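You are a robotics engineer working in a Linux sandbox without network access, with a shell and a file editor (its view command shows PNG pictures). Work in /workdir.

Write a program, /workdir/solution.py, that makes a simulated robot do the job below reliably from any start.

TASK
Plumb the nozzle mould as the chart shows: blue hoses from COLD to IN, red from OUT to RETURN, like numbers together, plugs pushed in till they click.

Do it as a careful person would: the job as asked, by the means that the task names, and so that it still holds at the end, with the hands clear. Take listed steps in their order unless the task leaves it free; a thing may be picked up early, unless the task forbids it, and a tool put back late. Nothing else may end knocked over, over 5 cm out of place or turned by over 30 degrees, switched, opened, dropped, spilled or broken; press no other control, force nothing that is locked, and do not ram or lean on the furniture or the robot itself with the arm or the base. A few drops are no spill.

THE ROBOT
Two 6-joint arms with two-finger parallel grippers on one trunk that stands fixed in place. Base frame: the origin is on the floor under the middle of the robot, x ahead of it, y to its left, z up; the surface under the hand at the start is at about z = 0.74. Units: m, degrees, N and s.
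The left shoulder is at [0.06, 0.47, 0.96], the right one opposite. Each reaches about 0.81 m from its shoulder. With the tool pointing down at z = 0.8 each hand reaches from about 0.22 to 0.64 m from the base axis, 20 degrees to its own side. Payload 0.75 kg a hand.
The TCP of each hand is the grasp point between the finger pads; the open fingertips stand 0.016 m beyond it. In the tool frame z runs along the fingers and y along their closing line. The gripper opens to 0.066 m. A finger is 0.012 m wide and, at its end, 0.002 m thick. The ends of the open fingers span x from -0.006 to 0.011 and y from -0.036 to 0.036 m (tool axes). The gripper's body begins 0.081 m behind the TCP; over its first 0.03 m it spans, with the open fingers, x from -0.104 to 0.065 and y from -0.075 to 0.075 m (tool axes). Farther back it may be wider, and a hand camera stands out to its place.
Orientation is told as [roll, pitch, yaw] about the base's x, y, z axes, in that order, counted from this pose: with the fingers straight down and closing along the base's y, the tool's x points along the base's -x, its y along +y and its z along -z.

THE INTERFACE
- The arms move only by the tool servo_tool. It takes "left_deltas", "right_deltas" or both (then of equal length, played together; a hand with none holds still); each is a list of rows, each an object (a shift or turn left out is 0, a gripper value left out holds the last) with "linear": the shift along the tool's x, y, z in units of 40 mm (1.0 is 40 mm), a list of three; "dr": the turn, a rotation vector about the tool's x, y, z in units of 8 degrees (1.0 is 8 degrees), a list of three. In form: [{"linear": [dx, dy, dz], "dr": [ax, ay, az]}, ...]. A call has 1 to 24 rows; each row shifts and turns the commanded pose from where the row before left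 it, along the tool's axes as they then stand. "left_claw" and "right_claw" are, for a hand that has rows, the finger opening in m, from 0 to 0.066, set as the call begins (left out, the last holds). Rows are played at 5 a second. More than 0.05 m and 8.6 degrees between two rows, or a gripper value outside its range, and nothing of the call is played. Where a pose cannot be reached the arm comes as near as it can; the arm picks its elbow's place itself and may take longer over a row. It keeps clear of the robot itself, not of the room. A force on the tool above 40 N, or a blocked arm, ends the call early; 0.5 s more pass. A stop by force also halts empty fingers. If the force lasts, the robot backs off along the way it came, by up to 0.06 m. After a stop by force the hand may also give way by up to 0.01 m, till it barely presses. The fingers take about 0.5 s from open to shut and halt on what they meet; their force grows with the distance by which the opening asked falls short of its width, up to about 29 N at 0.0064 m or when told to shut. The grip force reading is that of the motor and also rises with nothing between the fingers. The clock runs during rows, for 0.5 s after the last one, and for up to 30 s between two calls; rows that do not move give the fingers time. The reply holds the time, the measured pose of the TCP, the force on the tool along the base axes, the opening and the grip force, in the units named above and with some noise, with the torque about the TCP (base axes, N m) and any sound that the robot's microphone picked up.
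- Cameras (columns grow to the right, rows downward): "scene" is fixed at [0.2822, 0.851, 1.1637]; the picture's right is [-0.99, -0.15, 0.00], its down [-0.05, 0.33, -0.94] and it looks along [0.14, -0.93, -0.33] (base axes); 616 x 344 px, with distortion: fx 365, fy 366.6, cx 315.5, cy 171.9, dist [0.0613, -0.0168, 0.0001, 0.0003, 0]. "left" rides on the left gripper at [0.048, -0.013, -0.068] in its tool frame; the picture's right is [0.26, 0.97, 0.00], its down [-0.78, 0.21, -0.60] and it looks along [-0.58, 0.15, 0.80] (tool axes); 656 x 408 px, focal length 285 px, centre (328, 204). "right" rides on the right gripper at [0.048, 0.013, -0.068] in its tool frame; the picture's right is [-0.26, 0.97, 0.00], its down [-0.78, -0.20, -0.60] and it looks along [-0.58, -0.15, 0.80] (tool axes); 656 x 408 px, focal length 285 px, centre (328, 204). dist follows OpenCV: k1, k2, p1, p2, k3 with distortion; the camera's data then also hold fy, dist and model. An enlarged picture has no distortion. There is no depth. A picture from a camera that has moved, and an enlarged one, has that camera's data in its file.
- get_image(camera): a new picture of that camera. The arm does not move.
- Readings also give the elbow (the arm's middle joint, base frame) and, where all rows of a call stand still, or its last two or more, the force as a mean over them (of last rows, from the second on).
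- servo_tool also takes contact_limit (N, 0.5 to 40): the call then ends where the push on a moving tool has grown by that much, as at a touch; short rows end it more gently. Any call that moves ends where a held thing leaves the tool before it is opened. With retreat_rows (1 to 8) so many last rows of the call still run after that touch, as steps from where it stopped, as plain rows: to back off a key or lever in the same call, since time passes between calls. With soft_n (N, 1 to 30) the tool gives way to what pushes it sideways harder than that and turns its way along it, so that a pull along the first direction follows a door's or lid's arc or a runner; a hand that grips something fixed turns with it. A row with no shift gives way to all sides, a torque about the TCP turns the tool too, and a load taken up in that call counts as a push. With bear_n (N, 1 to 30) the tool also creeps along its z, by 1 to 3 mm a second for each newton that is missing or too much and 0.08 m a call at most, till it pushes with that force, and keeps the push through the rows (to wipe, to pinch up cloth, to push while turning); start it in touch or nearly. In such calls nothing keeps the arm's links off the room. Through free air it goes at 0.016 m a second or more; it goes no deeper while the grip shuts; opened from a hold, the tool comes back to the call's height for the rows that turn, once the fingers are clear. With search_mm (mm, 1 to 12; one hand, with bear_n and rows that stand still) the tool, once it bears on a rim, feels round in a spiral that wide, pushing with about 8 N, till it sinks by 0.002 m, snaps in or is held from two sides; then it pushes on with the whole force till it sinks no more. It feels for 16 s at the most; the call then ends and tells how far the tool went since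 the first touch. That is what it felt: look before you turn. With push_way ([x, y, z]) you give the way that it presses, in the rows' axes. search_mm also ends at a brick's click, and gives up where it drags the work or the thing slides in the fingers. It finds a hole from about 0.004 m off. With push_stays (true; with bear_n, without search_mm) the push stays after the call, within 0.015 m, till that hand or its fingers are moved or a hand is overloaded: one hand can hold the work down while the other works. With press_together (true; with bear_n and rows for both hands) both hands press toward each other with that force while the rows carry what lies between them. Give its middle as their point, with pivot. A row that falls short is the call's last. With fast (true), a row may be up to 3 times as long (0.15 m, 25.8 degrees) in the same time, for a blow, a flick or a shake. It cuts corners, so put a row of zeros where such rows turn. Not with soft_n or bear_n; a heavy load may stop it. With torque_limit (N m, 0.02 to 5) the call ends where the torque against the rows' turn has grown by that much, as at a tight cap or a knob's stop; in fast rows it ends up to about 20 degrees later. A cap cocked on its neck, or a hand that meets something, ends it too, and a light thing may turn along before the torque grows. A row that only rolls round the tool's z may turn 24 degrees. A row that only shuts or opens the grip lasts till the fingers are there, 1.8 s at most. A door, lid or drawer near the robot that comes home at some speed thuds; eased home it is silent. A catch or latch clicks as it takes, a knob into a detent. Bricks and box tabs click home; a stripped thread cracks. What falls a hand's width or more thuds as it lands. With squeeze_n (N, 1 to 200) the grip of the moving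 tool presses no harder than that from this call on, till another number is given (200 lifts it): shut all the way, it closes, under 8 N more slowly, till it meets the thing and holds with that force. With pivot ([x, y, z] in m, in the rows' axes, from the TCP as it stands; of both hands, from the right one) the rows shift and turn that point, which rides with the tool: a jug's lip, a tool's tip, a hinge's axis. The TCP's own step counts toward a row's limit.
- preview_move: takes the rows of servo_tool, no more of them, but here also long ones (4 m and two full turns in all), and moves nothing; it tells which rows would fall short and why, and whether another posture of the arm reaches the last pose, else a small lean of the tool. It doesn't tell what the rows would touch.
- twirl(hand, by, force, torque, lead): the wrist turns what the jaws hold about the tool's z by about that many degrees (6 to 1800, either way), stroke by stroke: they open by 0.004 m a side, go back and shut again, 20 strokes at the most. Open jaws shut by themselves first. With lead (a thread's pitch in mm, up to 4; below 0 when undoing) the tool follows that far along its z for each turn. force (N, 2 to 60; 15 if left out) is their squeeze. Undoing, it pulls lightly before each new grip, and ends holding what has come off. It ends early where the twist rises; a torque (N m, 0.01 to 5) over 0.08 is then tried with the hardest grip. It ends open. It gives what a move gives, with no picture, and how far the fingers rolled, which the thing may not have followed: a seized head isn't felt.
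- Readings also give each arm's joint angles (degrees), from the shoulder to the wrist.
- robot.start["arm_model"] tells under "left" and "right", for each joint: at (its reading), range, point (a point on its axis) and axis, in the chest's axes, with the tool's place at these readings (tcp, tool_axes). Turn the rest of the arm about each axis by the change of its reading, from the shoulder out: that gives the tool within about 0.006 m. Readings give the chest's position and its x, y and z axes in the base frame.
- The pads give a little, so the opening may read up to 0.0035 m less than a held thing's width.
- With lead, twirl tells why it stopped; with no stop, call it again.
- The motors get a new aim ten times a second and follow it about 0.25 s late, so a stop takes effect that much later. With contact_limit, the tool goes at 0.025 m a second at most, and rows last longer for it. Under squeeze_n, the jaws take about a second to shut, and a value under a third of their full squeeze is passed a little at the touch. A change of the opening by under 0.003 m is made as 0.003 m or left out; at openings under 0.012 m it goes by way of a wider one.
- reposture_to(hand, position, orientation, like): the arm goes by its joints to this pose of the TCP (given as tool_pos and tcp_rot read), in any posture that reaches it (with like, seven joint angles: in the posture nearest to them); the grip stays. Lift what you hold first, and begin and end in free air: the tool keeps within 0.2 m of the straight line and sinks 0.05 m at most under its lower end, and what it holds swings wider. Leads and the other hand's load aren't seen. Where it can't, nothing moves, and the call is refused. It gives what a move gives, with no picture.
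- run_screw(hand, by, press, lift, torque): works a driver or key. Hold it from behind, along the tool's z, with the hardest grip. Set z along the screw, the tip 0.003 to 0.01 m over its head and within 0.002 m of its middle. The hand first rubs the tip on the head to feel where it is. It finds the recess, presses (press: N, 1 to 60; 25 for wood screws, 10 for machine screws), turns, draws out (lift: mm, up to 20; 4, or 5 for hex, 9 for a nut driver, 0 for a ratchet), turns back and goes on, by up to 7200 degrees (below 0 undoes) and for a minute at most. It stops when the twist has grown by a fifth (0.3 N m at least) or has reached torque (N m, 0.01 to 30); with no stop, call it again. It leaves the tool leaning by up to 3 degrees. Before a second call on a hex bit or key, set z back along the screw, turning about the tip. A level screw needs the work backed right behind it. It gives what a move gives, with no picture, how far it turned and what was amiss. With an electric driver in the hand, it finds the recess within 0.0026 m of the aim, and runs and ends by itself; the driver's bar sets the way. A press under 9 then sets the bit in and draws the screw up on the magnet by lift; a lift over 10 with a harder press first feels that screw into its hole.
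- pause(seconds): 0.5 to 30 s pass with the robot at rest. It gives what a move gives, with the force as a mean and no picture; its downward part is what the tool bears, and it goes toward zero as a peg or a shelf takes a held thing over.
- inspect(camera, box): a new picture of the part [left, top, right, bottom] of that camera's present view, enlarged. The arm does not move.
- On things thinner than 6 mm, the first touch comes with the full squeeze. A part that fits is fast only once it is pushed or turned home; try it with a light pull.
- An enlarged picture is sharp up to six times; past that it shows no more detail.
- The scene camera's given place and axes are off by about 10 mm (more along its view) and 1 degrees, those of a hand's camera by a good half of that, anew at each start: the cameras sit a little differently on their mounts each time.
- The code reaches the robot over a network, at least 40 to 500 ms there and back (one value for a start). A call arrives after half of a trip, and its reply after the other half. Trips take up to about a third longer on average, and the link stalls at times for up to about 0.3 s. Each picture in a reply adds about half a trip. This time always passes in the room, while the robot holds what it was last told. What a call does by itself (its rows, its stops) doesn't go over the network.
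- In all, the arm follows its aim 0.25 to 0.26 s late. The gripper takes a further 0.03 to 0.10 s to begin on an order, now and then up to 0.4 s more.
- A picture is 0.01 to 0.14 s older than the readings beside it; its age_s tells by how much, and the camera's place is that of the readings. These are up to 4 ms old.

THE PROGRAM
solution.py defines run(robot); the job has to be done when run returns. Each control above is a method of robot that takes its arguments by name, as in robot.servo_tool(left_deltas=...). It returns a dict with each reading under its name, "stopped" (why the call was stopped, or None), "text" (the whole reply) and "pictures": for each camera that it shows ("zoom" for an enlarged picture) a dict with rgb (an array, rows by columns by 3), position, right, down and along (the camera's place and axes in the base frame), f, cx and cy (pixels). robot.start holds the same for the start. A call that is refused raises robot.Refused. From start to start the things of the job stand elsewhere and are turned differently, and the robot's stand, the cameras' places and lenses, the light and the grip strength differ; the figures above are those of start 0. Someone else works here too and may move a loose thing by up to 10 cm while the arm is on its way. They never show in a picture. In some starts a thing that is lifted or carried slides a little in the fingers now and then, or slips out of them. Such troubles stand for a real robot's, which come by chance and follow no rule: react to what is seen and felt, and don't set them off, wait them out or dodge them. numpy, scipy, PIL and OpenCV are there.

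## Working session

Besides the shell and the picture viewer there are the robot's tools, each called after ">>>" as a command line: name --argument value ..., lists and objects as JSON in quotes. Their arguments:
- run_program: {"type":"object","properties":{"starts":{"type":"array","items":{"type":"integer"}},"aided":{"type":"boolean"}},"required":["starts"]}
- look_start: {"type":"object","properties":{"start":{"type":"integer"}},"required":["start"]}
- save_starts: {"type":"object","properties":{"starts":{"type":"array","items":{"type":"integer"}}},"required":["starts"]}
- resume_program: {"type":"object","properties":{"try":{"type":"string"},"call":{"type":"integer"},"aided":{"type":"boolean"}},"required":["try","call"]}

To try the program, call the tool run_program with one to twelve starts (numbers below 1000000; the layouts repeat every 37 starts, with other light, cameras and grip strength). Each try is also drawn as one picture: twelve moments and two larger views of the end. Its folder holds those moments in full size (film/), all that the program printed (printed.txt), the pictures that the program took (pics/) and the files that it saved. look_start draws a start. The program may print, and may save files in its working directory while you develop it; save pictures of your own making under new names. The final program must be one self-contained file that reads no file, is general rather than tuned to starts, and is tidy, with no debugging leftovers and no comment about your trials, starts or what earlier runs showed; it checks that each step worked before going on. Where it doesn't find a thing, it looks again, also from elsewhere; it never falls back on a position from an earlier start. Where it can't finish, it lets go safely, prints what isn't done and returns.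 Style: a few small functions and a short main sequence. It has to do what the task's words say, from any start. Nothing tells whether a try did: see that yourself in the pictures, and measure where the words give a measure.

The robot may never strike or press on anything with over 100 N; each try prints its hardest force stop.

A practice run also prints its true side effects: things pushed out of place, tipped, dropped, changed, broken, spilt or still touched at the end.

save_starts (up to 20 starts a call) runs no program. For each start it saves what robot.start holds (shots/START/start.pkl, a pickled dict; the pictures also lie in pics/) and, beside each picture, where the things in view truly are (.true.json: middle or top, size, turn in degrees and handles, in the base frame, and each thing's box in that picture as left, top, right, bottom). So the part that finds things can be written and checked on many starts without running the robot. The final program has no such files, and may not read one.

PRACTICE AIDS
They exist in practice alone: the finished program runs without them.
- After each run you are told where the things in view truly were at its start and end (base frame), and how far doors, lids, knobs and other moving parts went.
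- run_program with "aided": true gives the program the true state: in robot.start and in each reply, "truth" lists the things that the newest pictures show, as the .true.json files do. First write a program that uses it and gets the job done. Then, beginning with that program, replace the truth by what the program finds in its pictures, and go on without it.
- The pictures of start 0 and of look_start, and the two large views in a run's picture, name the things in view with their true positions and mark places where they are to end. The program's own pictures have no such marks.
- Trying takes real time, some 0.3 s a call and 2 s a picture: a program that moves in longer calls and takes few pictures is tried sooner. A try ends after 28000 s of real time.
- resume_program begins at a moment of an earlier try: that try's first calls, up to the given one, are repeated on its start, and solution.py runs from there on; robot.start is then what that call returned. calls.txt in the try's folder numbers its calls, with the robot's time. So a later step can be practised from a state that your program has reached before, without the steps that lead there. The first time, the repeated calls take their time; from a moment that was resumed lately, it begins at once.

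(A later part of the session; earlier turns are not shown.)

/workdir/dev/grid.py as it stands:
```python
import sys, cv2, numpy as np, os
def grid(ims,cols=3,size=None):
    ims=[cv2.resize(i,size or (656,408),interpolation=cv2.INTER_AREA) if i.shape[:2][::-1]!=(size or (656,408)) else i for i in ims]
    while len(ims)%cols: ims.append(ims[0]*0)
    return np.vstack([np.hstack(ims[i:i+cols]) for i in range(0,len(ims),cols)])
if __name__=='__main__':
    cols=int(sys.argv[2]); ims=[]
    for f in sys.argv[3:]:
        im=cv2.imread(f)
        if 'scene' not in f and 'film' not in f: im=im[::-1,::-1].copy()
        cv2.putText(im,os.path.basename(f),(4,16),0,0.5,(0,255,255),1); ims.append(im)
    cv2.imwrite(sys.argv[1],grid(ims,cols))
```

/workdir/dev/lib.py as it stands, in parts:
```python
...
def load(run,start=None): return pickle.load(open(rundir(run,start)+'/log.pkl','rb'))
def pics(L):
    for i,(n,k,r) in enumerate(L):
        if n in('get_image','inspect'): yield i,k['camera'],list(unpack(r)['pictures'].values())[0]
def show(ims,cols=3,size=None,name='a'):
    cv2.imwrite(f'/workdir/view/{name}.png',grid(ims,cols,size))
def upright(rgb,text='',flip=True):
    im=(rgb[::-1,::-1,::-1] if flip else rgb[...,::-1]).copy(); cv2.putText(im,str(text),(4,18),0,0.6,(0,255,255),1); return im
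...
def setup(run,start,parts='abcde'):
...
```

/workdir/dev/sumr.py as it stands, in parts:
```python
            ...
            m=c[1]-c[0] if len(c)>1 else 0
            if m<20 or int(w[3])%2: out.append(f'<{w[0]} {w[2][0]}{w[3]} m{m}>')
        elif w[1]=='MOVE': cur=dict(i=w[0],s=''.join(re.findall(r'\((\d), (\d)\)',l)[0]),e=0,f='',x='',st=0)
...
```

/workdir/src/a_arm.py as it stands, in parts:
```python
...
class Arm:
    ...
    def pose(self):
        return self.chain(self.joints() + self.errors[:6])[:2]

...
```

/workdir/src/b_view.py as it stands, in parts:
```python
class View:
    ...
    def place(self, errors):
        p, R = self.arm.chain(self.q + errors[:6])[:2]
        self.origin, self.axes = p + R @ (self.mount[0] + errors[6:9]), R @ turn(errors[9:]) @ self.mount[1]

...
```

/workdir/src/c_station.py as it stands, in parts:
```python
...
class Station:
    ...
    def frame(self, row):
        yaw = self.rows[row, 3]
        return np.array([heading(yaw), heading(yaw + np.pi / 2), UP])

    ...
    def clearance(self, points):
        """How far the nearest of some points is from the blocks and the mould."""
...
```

>>> run_program --starts '[9,5,11,12,14,15,16,17]' --aided true

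```text
start 9: the program ran to its end; ended at 2054 s after 1097 calls; force stops 1, the hardest at 40 N; side effects: ch red b on the floor; picture: runs/029_start9/film.png
truly, at the start (base frame, m): blue hose middle [0.245, 0.004, 0.743]; blue hose plug middle [0.299, 0.18, 0.748], turned -45.0 degrees; blue hose plug middle [0.34, -0.145, 0.748], turned -111.0 degrees; blue hose middle [0.455, 0.15, 0.745]; blue hose plug middle [0.58, 0.29, 0.748], turned -70.0 degrees; blue hose plug middle [0.453, -0.038, 0.748], turned -152.0 degrees; blue hose middle [0.45, 0.055, 0.75]; blue hose plug middle [0.505, 0.236, 0.748], turned -46.0 degrees; blue hose plug middle [0.524, -0.115, 0.748], turned -128.0 degrees; red hose middle [0.466, -0.498, 0.745]; red hose plug middle [0.47, -0.31, 0.748], turned -30.0 degrees; red hose plug middle [0.585, -0.642, 0.748], turned -112.0 degrees; red hose middle [0.271, -0.277, 0.747]; red hose plug middle [0.313, -0.093, 0.748], turned -41.0 degrees; red hose plug middle [0.358, -0.444, 0.748], turned -125.0 degrees; red hose middle [0.339, -0.306, 0.745]
truly, at the end (base frame, m): blue hose middle [0.453, 0.032, 0.783]; blue hose plug middle [0.545, 0.155, 0.79], turned -91.0 degrees; blue hose plug middle [0.545, -0.093, 0.79], turned -90.0 degrees; blue hose middle [0.454, 0.077, 0.774]; blue hose plug middle [0.545, 0.2, 0.79], turned -91.0 degrees; blue hose plug middle [0.544, -0.047, 0.79], turned -91.0 degrees; blue hose middle [0.453, -0.015, 0.782]; blue hose plug middle [0.545, 0.11, 0.79], turned -90.0 degrees; blue hose plug middle [0.545, -0.137, 0.79], turned -91.0 degrees; red hose middle [0.454, -0.397, 0.779]; red hose plug middle [0.545, -0.272, 0.79], turned -90.0 degrees; red hose plug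 middle [0.544, -0.52, 0.79], turned -90.0 degrees; red hose middle [0.179, 0.136, 0.044]; red hose middle [0.453, -0.351, 0.782]; red hose plug middle [0.544, -0.228, 0.79], turned -90.0 degrees; red hose plug middle [0.545, -0.475, 0.79], turned -90.0 degrees
Not done: no plug has clicked into OUT 1.
Not done: no plug has clicked into RETURN 1.
calls 1518 real 1982 cpu 563

start 5: the program ran to its end; ended at 1009 s after 565 calls; force stops 0; side effects: none; picture: runs/029_start5/film.png
truly, at the start (base frame, m): blue hose middle [0.383, 0.255, 0.745]; blue hose plug middle [0.43, 0.436, 0.748], turned -43.0 degrees; blue hose plug middle [0.467, 0.087, 0.748], turned -125.0 degrees; blue hose middle [0.289, 0.151, 0.745]; blue hose plug middle [0.314, 0.344, 0.748], turned -29.0 degrees; blue hose plug middle [0.372, -0.022, 0.748], turned -127.0 degrees; blue hose middle [0.363, 0.241, 0.748]; blue hose plug middle [0.479, 0.382, 0.748], turned -69.0 degrees; blue hose plug middle [0.396, 0.068, 0.748], turned -133.0 degrees; red hose middle [0.349, -0.332, 0.752]; red hose plug middle [0.446, -0.17, 0.748], turned -60.0 degrees; red hose plug middle [0.38, -0.515, 0.748], turned -142.0 degrees; red hose middle [0.291, -0.276, 0.745]; red hose plug middle [0.362, -0.103, 0.748], turned -51.0 degrees; red hose plug middle [0.351, -0.454, 0.748], turned -133.0 degrees; red hose middle [0.358, -0.268, 0.745]
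truly, at the end (base frame, m): blue hose middle [0.404, 0.176, 0.775]; blue hose plug middle [0.495, 0.3, 0.79], turned -90.0 degrees; blue hose plug middle [0.495, 0.053, 0.79], turned -91.0 degrees; blue hose middle [0.403, 0.086, 0.782]; blue hose plug middle [0.495, 0.21, 0.79], turned -90.0 degrees; blue hose plug middle [0.495, -0.037, 0.79], turned -90.0 degrees; blue hose middle [0.403, 0.131, 0.778]; blue hose plug middle [0.495, 0.255, 0.79], turned -90.0 degrees; blue hose plug middle [0.495, 0.008, 0.79], turned -91.0 degrees; red hose middle [0.404, -0.298, 0.783]; red hose plug middle [0.495, -0.173, 0.79], turned -89.0 degrees; red hose plug middle [0.494, -0.42, 0.79], turned -90.0 degrees; red hose middle [0.403, -0.206, 0.783]; red hose plug middle [0.495, -0.083, 0.79], turned -90.0 degrees; red hose plug middle [0.495, -0.33, 0.79], turned -90.0 degrees; red hose middle [0.404, -0.251, 0.776]
calls 854 real 811 cpu 128

start 11: the program ran to its end; ended at 610 s after 312 calls; force stops 1, the hardest at 40 N; side effects: none; picture: runs/029_start11/film.png
truly, at the start (base frame, m): blue hose middle [0.431, 0.175, 0.748]; blue hose plug middle [0.47, 0.356, 0.748], turned -43.0 degrees; blue hose plug middle [0.524, 0.012, 0.748], turned -124.0 degrees; blue hose middle [0.297, 0.174, 0.745]; blue hose plug middle [0.402, 0.329, 0.748], turned -62.0 degrees; blue hose plug middle [0.321, -0.012, 0.748], turned -144.0 degrees; blue hose middle [0.431, 0.179, 0.745]; blue hose plug middle [0.523, 0.344, 0.748], turned -56.0 degrees; blue hose plug middle [0.474, -0.001, 0.748], turned -135.0 degrees; red hose middle [0.265, -0.246, 0.744]; red hose plug middle [0.363, -0.086, 0.748], turned -60.0 degrees; red hose plug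 middle [0.296, -0.431, 0.748], turned -142.0 degrees; red hose middle [0.439, -0.368, 0.745]; red hose plug middle [0.501, -0.192, 0.748], turned -48.0 degrees; red hose plug middle [0.508, -0.543, 0.748], turned -130.0 degrees; red hose middle [0.389, -0.303, 0.747]
truly, at the end (base frame, m): blue hose middle [0.424, 0.167, 0.759]; blue hose plug middle [0.46, 0.337, 0.748], turned -48.0 degrees; blue hose plug middle [0.545, 0.053, 0.79], turned -91.0 degrees; blue hose middle [0.297, 0.174, 0.745]; blue hose plug middle [0.402, 0.329, 0.748], turned -62.0 degrees; blue hose plug middle [0.321, -0.012, 0.748], turned -144.0 degrees; blue hose middle [0.434, 0.084, 0.757]; blue hose plug middle [0.473, 0.261, 0.748], turned -44.0 degrees; blue hose plug middle [0.544, -0.037, 0.789], turned -92.0 degrees; red hose middle [0.384, -0.178, 0.76]; red hose plug middle [0.545, -0.083, 0.79], turned -90.0 degrees; red hose middle [0.435, -0.3, 0.758]; red hose plug middle [0.545, -0.173, 0.79], turned -89.0 degrees; red hose plug middle [0.475, -0.474, 0.748], turned -133.0 degrees; red hose middle [0.403, -0.21, 0.761]; red hose plug middle [0.545, -0.128, 0.79], turned -90.0 degrees
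REFUSED reposture_to it found no way there; nothing moved
store/wj1f56qky4pmjc7l0r6b6l7whnnw7hp6-python3-3.13.15/lib/python3.13/contextlib.py", line 148, in __exit__
    next(self.gen)
    ~~~~^^^^^^^^^^
  File "solution.py", line 1104, in free_hand
    let_go(arm)
    ~~~~~~^^^^^
  File "solution.py", line 846, in let_go
    arm.go((p - 0.04 * R[:, 2], R), (p - 0.08 * R[:, 2] + 0.04 * UP, R), step=0.015)
    ~~~~~~^^^^^^^^^^^^^^^^^^^^^^^^^^^^^^^^^^^^^^^^^^^^^^^^^^^^^^^^^^^^^^^^^^^^^^^^^^
  File "solution.py", line 194, in go
    return bool(path) and self.play(path, claw)
                          ~~~~~~~~~^^^^^^^^^^^^
  File "solution.py", line 162, in play
    self.sync()
    ~~~~~~~~~^^
  File "solution.py", line 234, in sync
    self.reply = self.robot.reposture_to(
                 ~~~~~~~~~~~~~~~~~~~~~~~^
        hand=self.hand, position=p.tolist(), like=self.reply[self.hand + "_joint angles"],
        ^^^^^^^^^^^^^^^^^^^^^^^^^^^^^^^^^^^^^^^^^^^^^^^^^^^^^^^^^^^^^^^^^^^^^^^^^^^^^^^^^^
        orientation=Rotation.from_matrix(R @ FINGERS_DOWN).as_euler("xyz", degrees=True).tolist())
        ^^^^^^^^^^^^^^^^^^^^^^^^^^^^^^^^^^^^^^^^^^^^^^^^^^^^^^^^^^^^^^^^^^^^^^^^^^^^^^^^^^^^^^^^^^
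  File "solution.py", line 1154, in call
    try: r = getattr(s.r, name)(**k)
             ~~~~~~~~~~~~~~~~~~^^^^^
           ~~~~~~~~~~~~^^
Refused: it found no way there; nothing moved

calls 449 real 615 cpu 105

start 12: the program ran to its end; ended at 1008 s after 582 calls; force stops 0; side effects: none; picture: runs/029_start12/film.png
truly, at the start (base frame, m): blue hose middle [0.429, 0.269, 0.749]; blue hose plug middle [0.487, 0.448, 0.748], turned -46.0 degrees; blue hose plug middle [0.503, 0.097, 0.748], turned -128.0 degrees; blue hose middle [0.301, 0.164, 0.745]; blue hose plug middle [0.4, 0.323, 0.748], turned -60.0 degrees; blue hose plug middle [0.332, -0.021, 0.748], turned -142.0 degrees; blue hose middle [0.41, 0.177, 0.745]; blue hose plug middle [0.467, 0.356, 0.748], turned -46.0 degrees; blue hose plug middle [0.485, 0.005, 0.748], turned -128.0 degrees; red hose middle [0.244, -0.259, 0.743]; red hose plug middle [0.301, -0.08, 0.748], turned -46.0 degrees; red hose plug middle [0.319, -0.431, 0.748], turned -128.0 degrees; red hose middle [0.428, -0.358, 0.745]; red hose plug middle [0.484, -0.184, 0.748], turned -49.0 degrees; red hose plug middle [0.518, -0.517, 0.748], turned -119.0 degrees; red hose middle [0.424, -0.229, 0.748]
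truly, at the end (base frame, m): blue hose middle [0.455, 0.081, 0.782]; blue hose plug middle [0.545, 0.21, 0.79], turned -89.0 degrees; blue hose plug middle [0.545, -0.037, 0.79], turned -91.0 degrees; blue hose middle [0.46, 0.124, 0.779]; blue hose plug middle [0.545, 0.255, 0.79], turned -90.0 degrees; blue hose plug middle [0.544, 0.008, 0.79], turned -92.0 degrees; blue hose middle [0.454, 0.176, 0.775]; blue hose plug middle [0.545, 0.3, 0.79], turned -90.0 degrees; blue hose plug middle [0.545, 0.053, 0.79], turned -91.0 degrees; red hose middle [0.453, -0.206, 0.783]; red hose plug middle [0.545, -0.083, 0.79], turned -89.0 degrees; red hose plug middle [0.545, -0.33, 0.79], turned -90.0 degrees; red hose middle [0.454, -0.296, 0.777]; red hose plug middle [0.545, -0.173, 0.79], turned -90.0 degrees; red hose plug middle [0.545, -0.42, 0.79], turned -90.0 degrees; red hose middle [0.453, -0.251, 0.78]
calls 889 real 878 cpu 136

start 14: the program ran to its end; ended at 1447 s after 819 calls; force stops 0; side effects: none; picture: runs/029_start14/film.png
truly, at the start (base frame, m): blue hose middle [0.421, 0.171, 0.754]; blue hose plug middle [0.453, 0.355, 0.748], turned -38.0 degrees; blue hose plug middle [0.517, 0.009, 0.748], turned -120.0 degrees; blue hose middle [0.354, 0.113, 0.745]; blue hose plug middle [0.417, 0.29, 0.748], turned -48.0 degrees; blue hose plug middle [0.423, -0.061, 0.748], turned -130.0 degrees; blue hose middle [0.448, 0.12, 0.745]; blue hose plug middle [0.51, 0.297, 0.748], turned -48.0 degrees; red hose middle [0.448, -0.402, 0.745]; red hose plug middle [0.517, -0.229, 0.748], turned -50.0 degrees; red hose plug middle [0.515, -0.575, 0.748], turned -129.0 degrees; red hose middle [0.37, -0.335, 0.745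]; red hose plug middle [0.436, -0.159, 0.748], turned -49.0 degrees; red hose plug middle [0.436, -0.511, 0.748], turned -131.0 degrees; red hose middle [0.431, -0.318, 0.748]; red hose plug middle [0.484, -0.137, 0.748], turned -44.0 degrees
truly, at the end (base frame, m): blue hose middle [0.453, 0.129, 0.788]; blue hose plug middle [0.545, 0.25, 0.79], turned -91.0 degrees; blue hose plug middle [0.545, 0.003, 0.79], turned -91.0 degrees; blue hose middle [0.453, 0.036, 0.778]; blue hose plug middle [0.545, 0.16, 0.79], turned -90.0 degrees; blue hose plug middle [0.545, -0.088, 0.79], turned -90.0 degrees; blue hose middle [0.455, 0.081, 0.775]; blue hose plug middle [0.545, 0.205, 0.79], turned -91.0 degrees; blue hose plug middle [0.545, -0.042, 0.79], turned -90.0 degrees; red hose middle [0.453, -0.346, 0.778]; red hose plug middle [0.545, -0.223, 0.79], turned -90.0 degrees; red hose plug middle [0.545, -0.47, 0.79], turned -90.0 degrees; red hose middle [0.452, -0.257, 0.784]; red hose plug middle [0.545, -0.133, 0.79], turned -90.0 degrees; red hose plug middle [0.544, -0.38, 0.79], turned -89.0 degrees; red hose middle [0.453, -0.302, 0.781]
calls 1206 real 1181 cpu 248

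start 15: the program ran to its end; ended at 1180 s after 552 calls; force stops 0; side effects: none; picture: runs/029_start15/film.png
truly, at the start (base frame, m): blue hose middle [0.344, 0.361, 0.747]; blue hose plug middle [0.402, 0.533, 0.748], turned -52.0 degrees; blue hose plug middle [0.43, 0.198, 0.748], turned -123.0 degrees; blue hose middle [0.308, 0.265, 0.749]; blue hose plug middle [0.395, 0.43, 0.748], turned -56.0 degrees; blue hose plug middle [0.357, 0.087, 0.748], turned -135.0 degrees; blue hose middle [0.371, 0.262, 0.745]; blue hose plug middle [0.43, 0.439, 0.748], turned -46.0 degrees; blue hose plug middle [0.448, 0.094, 0.748], turned -124.0 degrees; red hose middle [0.346, -0.274, 0.748]; red hose plug middle [0.448, -0.115, 0.748], turned -60.0 degrees; red hose plug middle [0.37, -0.459, 0.748], turned -143.0 degrees; red hose middle [0.277, -0.196, 0.747]; red hose plug middle [0.344, -0.026, 0.748], turned -51.0 degrees; red hose plug middle [0.358, -0.355, 0.748], turned -118.0 degrees; red hose middle [0.355, -0.212, 0.745]
truly, at the end (base frame, m): blue hose middle [0.404, 0.276, 0.778]; blue hose plug middle [0.495, 0.4, 0.79], turned -90.0 degrees; blue hose plug middle [0.495, 0.152, 0.79], turned -90.0 degrees; blue hose middle [0.403, 0.187, 0.782]; blue hose plug middle [0.495, 0.31, 0.79], turned -90.0 degrees; blue hose plug middle [0.495, 0.063, 0.79], turned -91.0 degrees; blue hose middle [0.405, 0.231, 0.774]; blue hose plug middle [0.495, 0.355, 0.79], turned -90.0 degrees; blue hose plug middle [0.495, 0.108, 0.79], turned -91.0 degrees; red hose middle [0.403, -0.195, 0.778]; red hose plug middle [0.495, -0.073, 0.79], turned -90.0 degrees; red hose plug middle [0.494, -0.32, 0.79], turned -90.0 degrees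; red hose middle [0.402, -0.107, 0.781]; red hose plug middle [0.495, 0.017, 0.79], turned -88.0 degrees; red hose plug middle [0.494, -0.23, 0.79], turned -90.0 degrees; red hose middle [0.404, -0.152, 0.773]
calls 839 real 870 cpu 128

start 16: the program ran to its end; ended at 1003 s after 564 calls; force stops 0; side effects: none; picture: runs/029_start16/film.png
truly, at the start (base frame, m): blue hose middle [0.313, 0.26, 0.749]; blue hose plug middle [0.462, 0.155, 0.748], turned -94.0 degrees; blue hose middle [0.32, 0.268, 0.745]; blue hose plug middle [0.388, 0.442, 0.748], turned -50.0 degrees; blue hose plug middle [0.385, 0.091, 0.748], turned -134.0 degrees; blue hose middle [0.393, 0.245, 0.745]; blue hose plug middle [0.463, 0.419, 0.748], turned -51.0 degrees; blue hose plug middle [0.454, 0.068, 0.748], turned -132.0 degrees; red hose middle [0.411, -0.285, 0.745]; red hose plug middle [0.453, -0.102, 0.748], turned -42.0 degrees; red hose middle [0.294, -0.172, 0.745]; red hose plug middle [0.372, 0.0, 0.748], turned -51.0 degrees; red hose plug middle [0.348, -0.348, 0.748], turned -131.0 degrees; red hose middle [0.261, -0.121, 0.748]; red hose plug middle [0.276, 0.065, 0.748], turned -33.0 degrees; red hose plug middle [0.375, -0.268, 0.748], turned -112.0 degrees
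truly, at the end (base frame, m): blue hose middle [0.402, 0.276, 0.782]; blue hose plug middle [0.494, 0.153, 0.79], turned -91.0 degrees; blue hose middle [0.403, 0.186, 0.778]; blue hose plug middle [0.495, 0.31, 0.79], turned -90.0 degrees; blue hose plug middle [0.495, 0.063, 0.79], turned -90.0 degrees; blue hose middle [0.405, 0.231, 0.774]; blue hose plug middle [0.495, 0.355, 0.79], turned -90.0 degrees; blue hose plug middle [0.495, 0.108, 0.79], turned -90.0 degrees; red hose middle [0.407, -0.197, 0.781]; red hose plug middle [0.495, -0.073, 0.79], turned -90.0 degrees; red hose plug middle [0.495, -0.32, 0.79], turned -90.0 degrees; red hose middle [0.403, -0.151, 0.779]; red hose plug middle [0.495, -0.028, 0.79], turned -90.0 degrees; red hose plug middle [0.495, -0.275, 0.79], turned -90.0 degrees; red hose middle [0.404, -0.106, 0.78]; red hose plug middle [0.495, 0.017, 0.79], turned -90.0 degrees
calls 847 real 871 cpu 145

start 17: the program ran to its end; ended at 1582 s after 795 calls; force stops 0; side effects: none; picture: runs/029_start17/film.png
truly, at the start (base frame, m): blue hose middle [0.231, -0.017, 0.739]; blue hose plug middle [0.292, 0.16, 0.748], turned -48.0 degrees; blue hose plug middle [0.301, -0.19, 0.748], turned -129.0 degrees; blue hose middle [0.454, 0.144, 0.745]; blue hose plug middle [0.524, 0.318, 0.748], turned -50.0 degrees; blue hose plug middle [0.516, -0.033, 0.748], turned -132.0 degrees; blue hose middle [0.388, 0.037, 0.747]; blue hose plug middle [0.46, 0.208, 0.748], turned -55.0 degrees; blue hose plug middle [0.451, -0.139, 0.748], turned -132.0 degrees; red hose middle [0.424, -0.494, 0.748]; red hose plug middle [0.513, -0.338, 0.748], turned -61.0 degrees; red hose plug middle [0.487, -0.661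, 0.748], turned -125.0 degrees; red hose middle [0.343, -0.385, 0.745]; red hose plug middle [0.418, -0.21, 0.748], turned -51.0 degrees; red hose plug middle [0.387, -0.571, 0.748], turned -142.0 degrees; red hose middle [0.432, -0.361, 0.745]
truly, at the end (base frame, m): blue hose middle [0.453, -0.014, 0.782]; blue hose plug middle [0.545, 0.11, 0.79], turned -90.0 degrees; blue hose plug middle [0.545, -0.138, 0.79], turned -90.0 degrees; blue hose middle [0.454, 0.076, 0.776]; blue hose plug middle [0.545, 0.2, 0.79], turned -90.0 degrees; blue hose plug middle [0.544, -0.047, 0.79], turned -92.0 degrees; blue hose middle [0.453, 0.03, 0.779]; blue hose plug middle [0.545, 0.155, 0.79], turned -90.0 degrees; blue hose plug middle [0.545, -0.093, 0.79], turned -90.0 degrees; red hose middle [0.453, -0.396, 0.779]; red hose plug middle [0.545, -0.273, 0.79], turned -90.0 degrees; red hose plug middle [0.544, -0.52, 0.79], turned -90.0 degrees; red hose middle [0.453, -0.307, 0.781]; red hose plug middle [0.545, -0.183, 0.79], turned -89.0 degrees; red hose plug middle [0.544, -0.43, 0.79], turned -90.0 degrees; red hose middle [0.454, -0.351, 0.775]
calls 1205 real 1181 cpu 199
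```

```bash
cd /workdir/dev; sed -i "s/if m<20 or int(w\[3\])%2: out.append(f'<{w\[0\]} {w\[2\]\[0\]}{w\[3\]} m{m}>')/if (m<20 or int(w[3])%2) and not (out and out[-1].startswith('<') and out[-1].split()[1]==w[2][0]+w[3]): out.append(f'<{w[0]} {w[2][0]}{w[3]} m{m}>')/" sumr.py; python3 sumr.py 29; grep -E "TUG" ../runs/029_start*/notes.txt | cut -c9-200; grep -E " (MOVE|DONE)" ../runs/029_start9/notes.txt | cut -c1-100 | head -16; tail -22 ../runs/029_start11/notes.txt | cut -c1-150 | sed 's/  */ /g'
```

```text
5 : 22 21 20 11 10 12 02 01 [602 00 e0 f  None3] 00 31 32 30
9 : <70 b5 m65> 22 <168 b5 m66> [209 21 e0 f  None3] <243 b5 m63> 12 [359 21 e0 f  None3] 10 [487 11 e1 f20 R home] <592 r5 m41> [620 21 e0 f  None3] <655 r5 m41> {684 TUG 37} p6.1 <708 r5 m46> 21 <797 r5 m42> {826 TUG 74} p5.2 <852 r5 m28> {881 TUG 62} <902 r5 m20> {931 TUG 66} p4.9 <957 r5 m23> {986 TUG 54} p5.5 <1012 r5 m48> {1041 TUG 23} p6.4 02 01 00' 31 32
11 : 21 <141 b6 m18> 22 20 12 10 [435 11 e0 f  None2]
12 : 22 21 20 10 11 12 01 02 00 30 [744 31 e0 f  None3] 31 32
14 : 22 [160 21 e0 f  None3] [211 11 e0 f  None3] 10 [335 21 e0 f  None3] 11 12 [517 21 e0 f  None3] [553 21 e0 f  None3] [589 21 e0 f  None3] [627 21 e0 f  None3] {664 TUG 44} p6.5 21 {754 TUG 28} p6.2 20 01 02 00' 30 31 32
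15 : 11' 10 12 21 22 20 02 01 00 31 30 32
16 : 10 11 12 21 [352 22 e0 f  None3] 22 20 02 01 00 30 32 31
17 : 11 12 [243 22 e0 f  None3] 10 [360 22 e0 f  None3] [396 21 e0 f  None3] 22 [494 21 e0 f  None3] [534 21 e0 f  None3] [570 21 e0 f  None3] [608 21 e0 f  None3] {645 TUG 23} p6.1 21 20 02 01 00' 30 31' 32
029_start14/notes.txt:664 TUG 44 right [ 382.9 -223.6  757.8] [ -8.5 -30.8   0. ] [0. 0. 0.]
029_start14/notes.txt:754 TUG 28 right [ 384.3 -191.8  758.2] [-53.2  -1.3   0. ] [ -0.   -0.  -52.1]
029_start17/notes.txt:645 TUG 23 right [ 448.6 -228.5  758.1] [-53.2  -1.3   0. ] [  0.   -0.  -52.1]
029_start9/notes.txt:684 TUG 37 right [ 354.8 -155.9  758.3] [-50.   30.4   0. ] [ -0.   -0.  -43.5]
029_start9/notes.txt:826 TUG 74 right [406.4 -91.8 778.8] [-47.2  86.1   0. ] [0. 0. 0.]
029_start9/notes.txt:881 TUG 62 right [375.2 -15.9 757. ] [-15.3  30.7   0. ] [0. 0. 0.]
029_start9/notes.txt:931 TUG 66 right [368.4 -40.3 761.1] [-32.   41.1   0. ] [0. 0. 0.]
029_start9/notes.txt:986 TUG 54 right [364.7   4.1 758.2] [-6.4 30.   0. ] [0. 0. 0.]
029_start9/notes.txt:1041 TUG 23 left [382.5  41.7 758. ] [-54.5 -21.3   0. ] [ -0.    0.  -57.6]
111 MOVE 61 [ 0.472 -0.309  0.746] (2, 2) right 35 0 -12
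152 DONE home
209 MOVE 62 [ 0.315 -0.09   0.747] (2, 1) right 20 0 0
227 DONE None
284 MOVE 70 [ 0.527 -0.113  0.747] (1, 2) right 35 7 0
326 DONE home
359 MOVE 14 [ 0.39  -0.123  0.747] (2, 1) right 20 14 0
377 DONE None
410 MOVE 35 [ 0.454 -0.035  0.747] (1, 0) left 35 -14 -24
455 DONE home
487 MOVE 33 [ 0.335 -0.149  0.746] (1, 1) right 35 0 0
577 DONE home
620 MOVE 64 [ 0.389 -0.124  0.746] (2, 1) right 20 -14 0
640 DONE None
736 MOVE 10 [ 0.354 -0.078  0.746] (2, 1) right 20 -7 0
782 DONE home
387 glide [-1.6 1.7 0.9] [-0.1 -0.2 -1.3 0.2 0.3 -0.5]
389 glide [-2.5 -0.2 -0.7] [-0.2 -0.3 -1.2 0.5 0.1 -0.6]
391 glide [-1.5 -1.3 -0.1] [-0.2 -0.3 -1.1 0.1 0.3 -0.3]
393 glide [-2. -1. 0.2] [-0.2 -0.4 -0.9 0.1 0.2 -0.2]
395 glide [-2.3 0.3 0.3] [-0.2 -0.3 -1.1 0.2 0.3 -0.3]
397 enter [ 1.2 0.1 -0.8]
399 push 5 0 [ 2.7 0.7 -0. ] [-0. -0.1] [-12.4, 10.7, 2.6] 
401 push 9 0 [ 4.1 1.1 -0.2] [-0. -0.] [-14.4, 8.3, 2.2] 
403 push 12 0 [ 4.7 1.2 -0.2] [-0.3 0. ] [-18.0, 10.1, 2.9] 
405 push 14 0 [7.9 1.7 0.7] [-0.4 0.2] [-20.0, 9.0, 2.4] 
407 push 16 0 [9.1 1.6 0.5] [ 0.1 -0.1] [-23.3, 11.1, 3.1] 
409 push 18 0 [9.7 1.8 0.7] [ 0.5 -0.1] [-18.9, 2.7, 4.2] 
411 push 20 0 [10.2 1.9 0.5] [ 0.3 -0.1] [-25.1, 7.7, 5.3] 
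413 push 21 -1 [10.4 2.2 0.1] [ 0.2 -0.1] [-29.2, 11.4, 6.1] 
415 push 22 -1 [14.3 2.2 0.1] [-0.3 0.2] [-27.0, 9.2, 2.9] snap 
417 DONE home
432 scan blue 6 [(105, [(0, 4), (1, 5), (2, 3)]), (358, [(0, 0), (1, 5), (2, 3), (4, 4)])]
435 MOVE 21 [ 0.312 -0.009 0.748] (1, 1) left 35 14 -12
439 hover 0.88 [ 0.5 -1.4 0.9] [312.3 -10.2 748.5]
441 glide [0.3 0.1 0.5] [ 0.2 -0.3 -0.1 0.1 -0.1 -0.3]
444 down [-1.6 3.3 9.5]
445 DONE None
```

View /workdir/runs/029_start9/film.png

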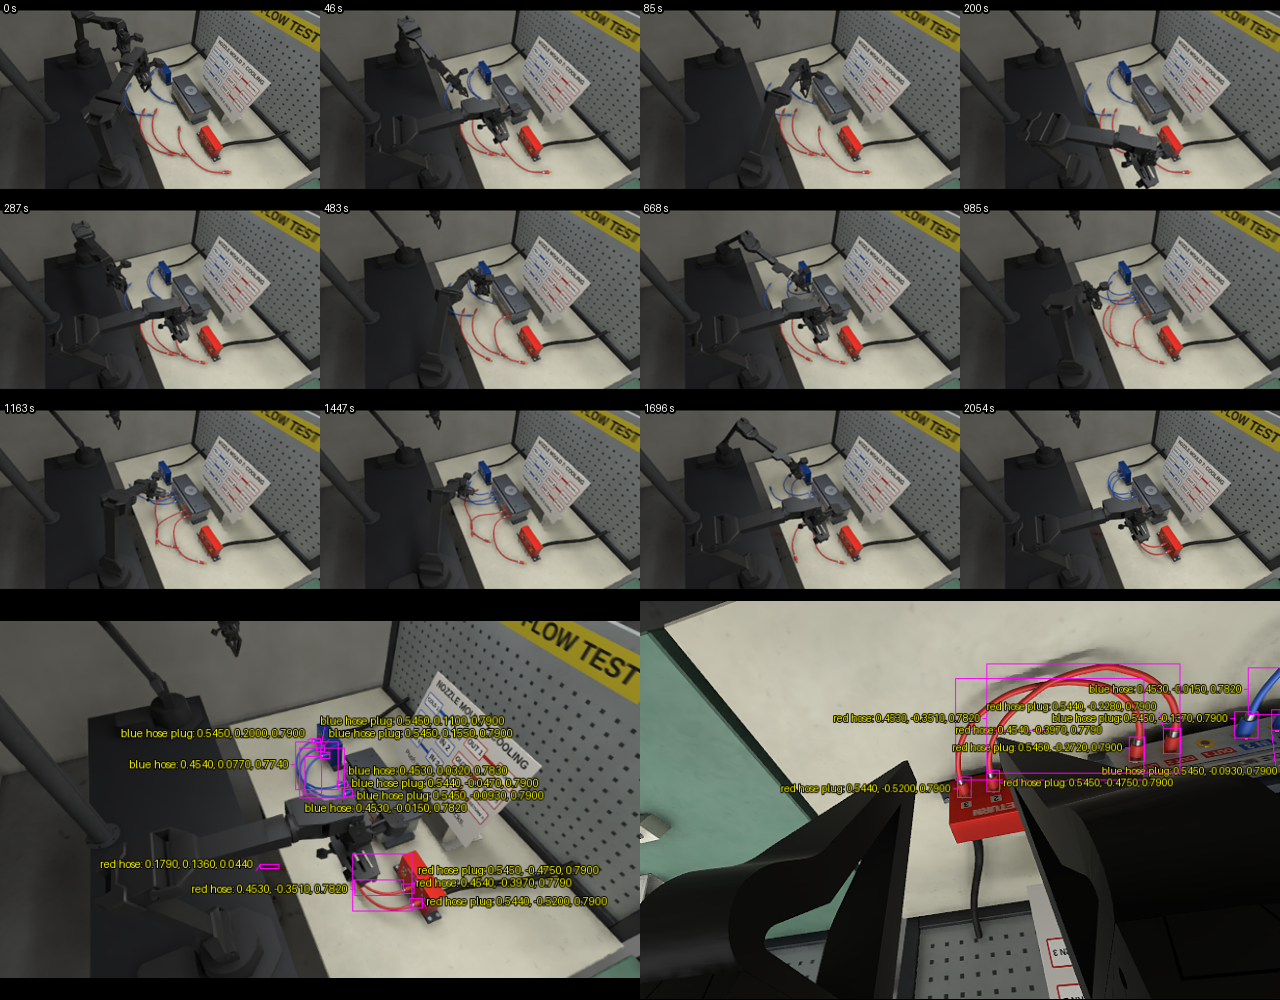

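```bash
cd /workdir/dev; python3 - <<'E'
from lib import *
for s in 5,9,12,14,16,17:
    L=load(29,s); cur=[]
    for i,(n,k,r) in enumerate(L):
        if n!='note': continue
        if k=='MOVE': cur=[s,i,r[2],r[3][0],*r[4:]]
        if k=='look': cur+=['look',r[0],r[1].round(1),r[2].round(0)]
        if k=='strain': cur+=['strain',*r]
        if k=='DONE' and not r[0]: print(*cur)
L=load(29,11)
for i in range(436,len(L)):
    n,k,r=L[i]
    if n!='note': print(i,n,(r if isinstance(r,str) else (r.get('stopped'),r.get('text','')[:330] if 'short' in r.get('text','') or 'reach' in r.get('text','') else '',r.get('left_tool_pos'),r.get('left_joint angles'),r.get('left_ft_force'))))
E
```

```text
5 602 (0, 0) l 20 0 0 look 0.91 [ 1.   1.3 -2.5] [ -3.   2. -23.] strain 33 137
9 209 (2, 1) r 20 0 0 look 0.85 [0.9 1.6 1.1] [ -3.   1. -26.] strain 17 157
9 359 (2, 1) r 20 14 0 look 0.91 [ 0.4  1.6 -0.7] [0. 1. 1.] strain 29 123
9 620 (2, 1) r 20 -14 0 look 0.9 [-0.7  1.5 -0.5] [0. 0. 0.] strain 31 120
12 744 (3, 1) r 20 0 0 look 0.65 [ 2.5  0.9 -3.7] [ -2.   0. -33.] strain 22 154
14 160 (2, 1) r 20 -7 0 look 0.95 [ 0.6 -0.9 -1.6] [ -3.   1. -16.] strain 22 140
14 211 (1, 1) r 25 14 0 look 0.86 [ 0.2 -1.2 -0.9] [ 0. -0.  1.] strain 14 126
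14 335 (2, 1) r 20 -14 0 look 0.89 [ 1.2 -0.8 -0.1] [ 0. -0.  0.] strain 30 121
14 517 (2, 1) r 20 -14 0 look 0.94 [-0.8 -1.  -0.1] [-0.  0. -0.] strain 30 124
14 553 (2, 1) r 25 -7 0 look 0.87 [ 1.2 -1.  -0.4] [0. 0. 0.] strain 29 120
14 589 (2, 1) r 25 -7 0 look 0.87 [ 0.5 -0.9 -0.9] [-0.  0. -0.] strain 29 120
14 627 (2, 1) r 20 -14 0 look 0.87 [-0.9 -0.5  0.1] [-0.  1. -1.] strain 30 126
16 352 (2, 2) r 25 14 0 look 0.89 [-0.9  0.2 -0.8] [-1.  0. -2.] strain 24 119
17 243 (2, 2) r 25 -14 0 look 0.9 [-1.4 -1.1  1.1] [-0. -0. -0.] strain 21 119
17 360 (2, 2) r 25 14 0 look 0.9 [ 0.7 -0.8 -0.9] [0. 0. 0.] strain 20 121
17 396 (2, 1) r 25 -14 0 look 0.9 [-0.9 -1.3  1. ] [-0. -0. -0.] strain 25 122
17 494 (2, 1) r 25 -14 0 look 0.9 [ 0.1 -1.3  0.5] [-0. -0. -0.] strain 25 122
17 534 (2, 1) r 25 -14 0 look 0.9 [-0.5 -1.1  0.6] [-0. -1. -0.] strain 25 119
17 570 (2, 1) r 20 14 0 look 0.92 [ 0.7 -0.6 -1. ] [ 0. -0.  1.] strain 30 121
17 608 (2, 1) r 20 -14 0 look 0.92 [-0.6 -0.9  0.3] [ 0. -0.  0.] strain 30 120
436 servo_tool (None, '', [0.2721, 0.015, 0.8591], [72.6, 22.5, 0.0, 108.2, -50.0, 25.7, 55.5], [-1.8, 8.5, 2.2])
437 servo_tool (None, '', [0.2928, -0.0061, 0.8169], [70.7, 31.4, 0.0, 103.4, -59.7, 21.3, 64.5], [1.2, -1.5, 3.4])
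438 inspect (None, '', None, None, None)
440 servo_tool (None, '', [0.2904, -0.0051, 0.7857], [70.7, 35.4, 0.0, 103.4, -66.6, 19.3, 72.1], [-0.3, -2.0, 3.1])
442 servo_tool (None, 'time_s: 606.3\nleft_tool_pos: [0.2893, -0.0032, 0.7759]\nleft_tcp_rot: [13.4, -34.4, -63.2]\nleft_ft_force: [-0.7, 2.5, 4.0]\nleft_torque: [0.13, -0.12, 0.2]\nleft_grip_width: 0.0224\nleft_gripper_force: 0.1\nleft_joint angles: [70.8, 36.5, 0.0, 103.4, -67.8, 19.1, 73.1]\nleft_elbow: [0.1348, 0.2561, 1.1661]\nleft hand out of reach, appr', [0.2893, -0.0032, 0.7759], [70.8, 36.5, 0.0, 103.4, -67.8, 19.1, 73.1], [-0.7, 2.5, 4.0])
443 reposture_to (None, '', [0.2884, -0.0019, 0.7726], [70.8, 36.8, 0.0, 103.4, -67.4, 19.1, 72.8], [0.7, 0.5, 2.7])
446 servo_tool (None, '', [0.2883, -0.0015, 0.7715], [70.8, 37.0, 0.0, 103.4, -67.6, 19.1, 73.1], [-0.5, -1.6, 2.4])
447 servo_tool (None, 'time_s: 609.5\nleft_tool_pos: [0.2879, 0.0001, 0.77]\nleft_tcp_rot: [13.5, -33.7, -63.2]\nleft_ft_force: [1.2, -4.8, 0.6]\nleft_torque: [0.06, 0.01, 0.08]\nleft_grip_width: 0.0343\nleft_gripper_force: 0.1\nleft_joint angles: [70.8, 37.0, 0.0, 103.7, -67.6, 19.1, 73.1]\nleft_elbow: [0.1349, 0.255, 1.1639]\nleft hand out of reach, approach', [0.2879, 0.0001, 0.77], [70.8, 37.0, 0.0, 103.7, -67.6, 19.1, 73.1], [1.2, -4.8, 0.6])
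448 reposture_to it found no way there; nothing moved
```

```bash
cd /workdir/dev; python3 - <<'E'
from lib import *
rows=[]
for run,starts in (28,(2,4,7,9,10,13)),(29,(5,9,11,12,14,15,16,17)),(27,(3,6,7,8,13)):
  for s in starts:
    ns,L,arms,st=setup(run,s); sock=None
    for i,(n,k,r) in enumerate(L):
        if n=='note' and k=='MOVE': sock=r[2]
        if n=='note' and k=='  push' and 'snap' in str(r[5]) and sock[0] in (1,2):
            nm,kk,rep=L[i-1]; a=arms[int('right_deltas' in kk)]; a.reply=rep; p,R=a.pose()
            F=st.frame(sock[0]); o=st.place(sock)
            edge=np.array([[x,y,z] for y in(-0.037,-0.015,0.015,0.037) for x,z in zip(np.r_[np.linspace(-0.016,-0.028,8),np.linspace(-0.028,-0.022,8)],np.r_[np.linspace(-0.02,-0.048,8),np.linspace(-0.048,-0.074,8)])])
            loc=(p+edge@R.T-o)@F.T; front=loc[loc[:,2]>0.07,0].max()
            rows.append((np.degrees(np.arcsin(R[:,2]@F[0])),st.clearance(p+ns['HAND']@R.T)*1e3,front*1e3,r[0],r[2][0],run,s,i))
rows=np.array(sorted(rows,key=lambda r:-r[2])); print(len(rows)); print('pitch room front force depth'); print(rows[:16].round(1)); 
for lo,hi in (-10,0),(-15,-10),(-20,-15),(-50,-20):
    m=(rows[:,2]>lo)&(rows[:,2]<=hi); print(lo,hi,m.sum(),rows[m,3].mean().round(1),rows[m,4].mean().round(1))
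L=load(28,13); ims=[upright(p['rgb'],i) for i,c,p in pics(L) if i<70]; show([ims[k] for k in (4,5,6,10,12,13)],3)
E
```

```text
109
pitch room front force depth
[[ 16.8   3.6  -9.2  21.   13.3  27.    3.  602. ]
 [ 20.5   3.8  -9.9  24.   14.8  28.    9.  405. ]
 [ 19.8   5.  -10.6  22.   13.7  28.   10.  224. ]
 [ 20.4   2.9 -10.6  21.   14.2  29.    5.  277. ]
 [ 21.4   4.5 -10.8  22.   13.9  28.   13.  129. ]
 [ 18.    4.5 -10.9  21.   13.8  28.   10.  581. ]
 [ 21.    1.5 -11.1  22.   13.2  29.   14.  733. ]
 [ 20.1   2.3 -11.2  22.   13.6  28.   13.  413. ]
 [ 20.9   2.4 -11.6  23.   12.6  29.    9.  780. ]
 [ 19.3   5.1 -11.7  21.   13.6  29.   15.  220. ]
 [ 19.3   6.  -11.7  22.   14.7  28.    9.  233. ]
 [ 20.7   4.7 -11.8  22.   13.1  27.   13.  203. ]
 [ 17.4   5.  -12.   21.   13.3  28.    7.  493. ]
 [ 21.3   5.4 -12.1  21.   14.1  29.   16.  491. ]
 [ 20.6   4.9 -12.3  24.   14.2  28.    2.  184. ]
 [ 21.1   3.  -12.4  22.   13.5  28.   13.  350. ]]
-10 0 2 22.5 14.1
-15 -10 29 21.6 13.8
-20 -15 9 21.0 15.2
-50 -20 69 21.6 14.1
```

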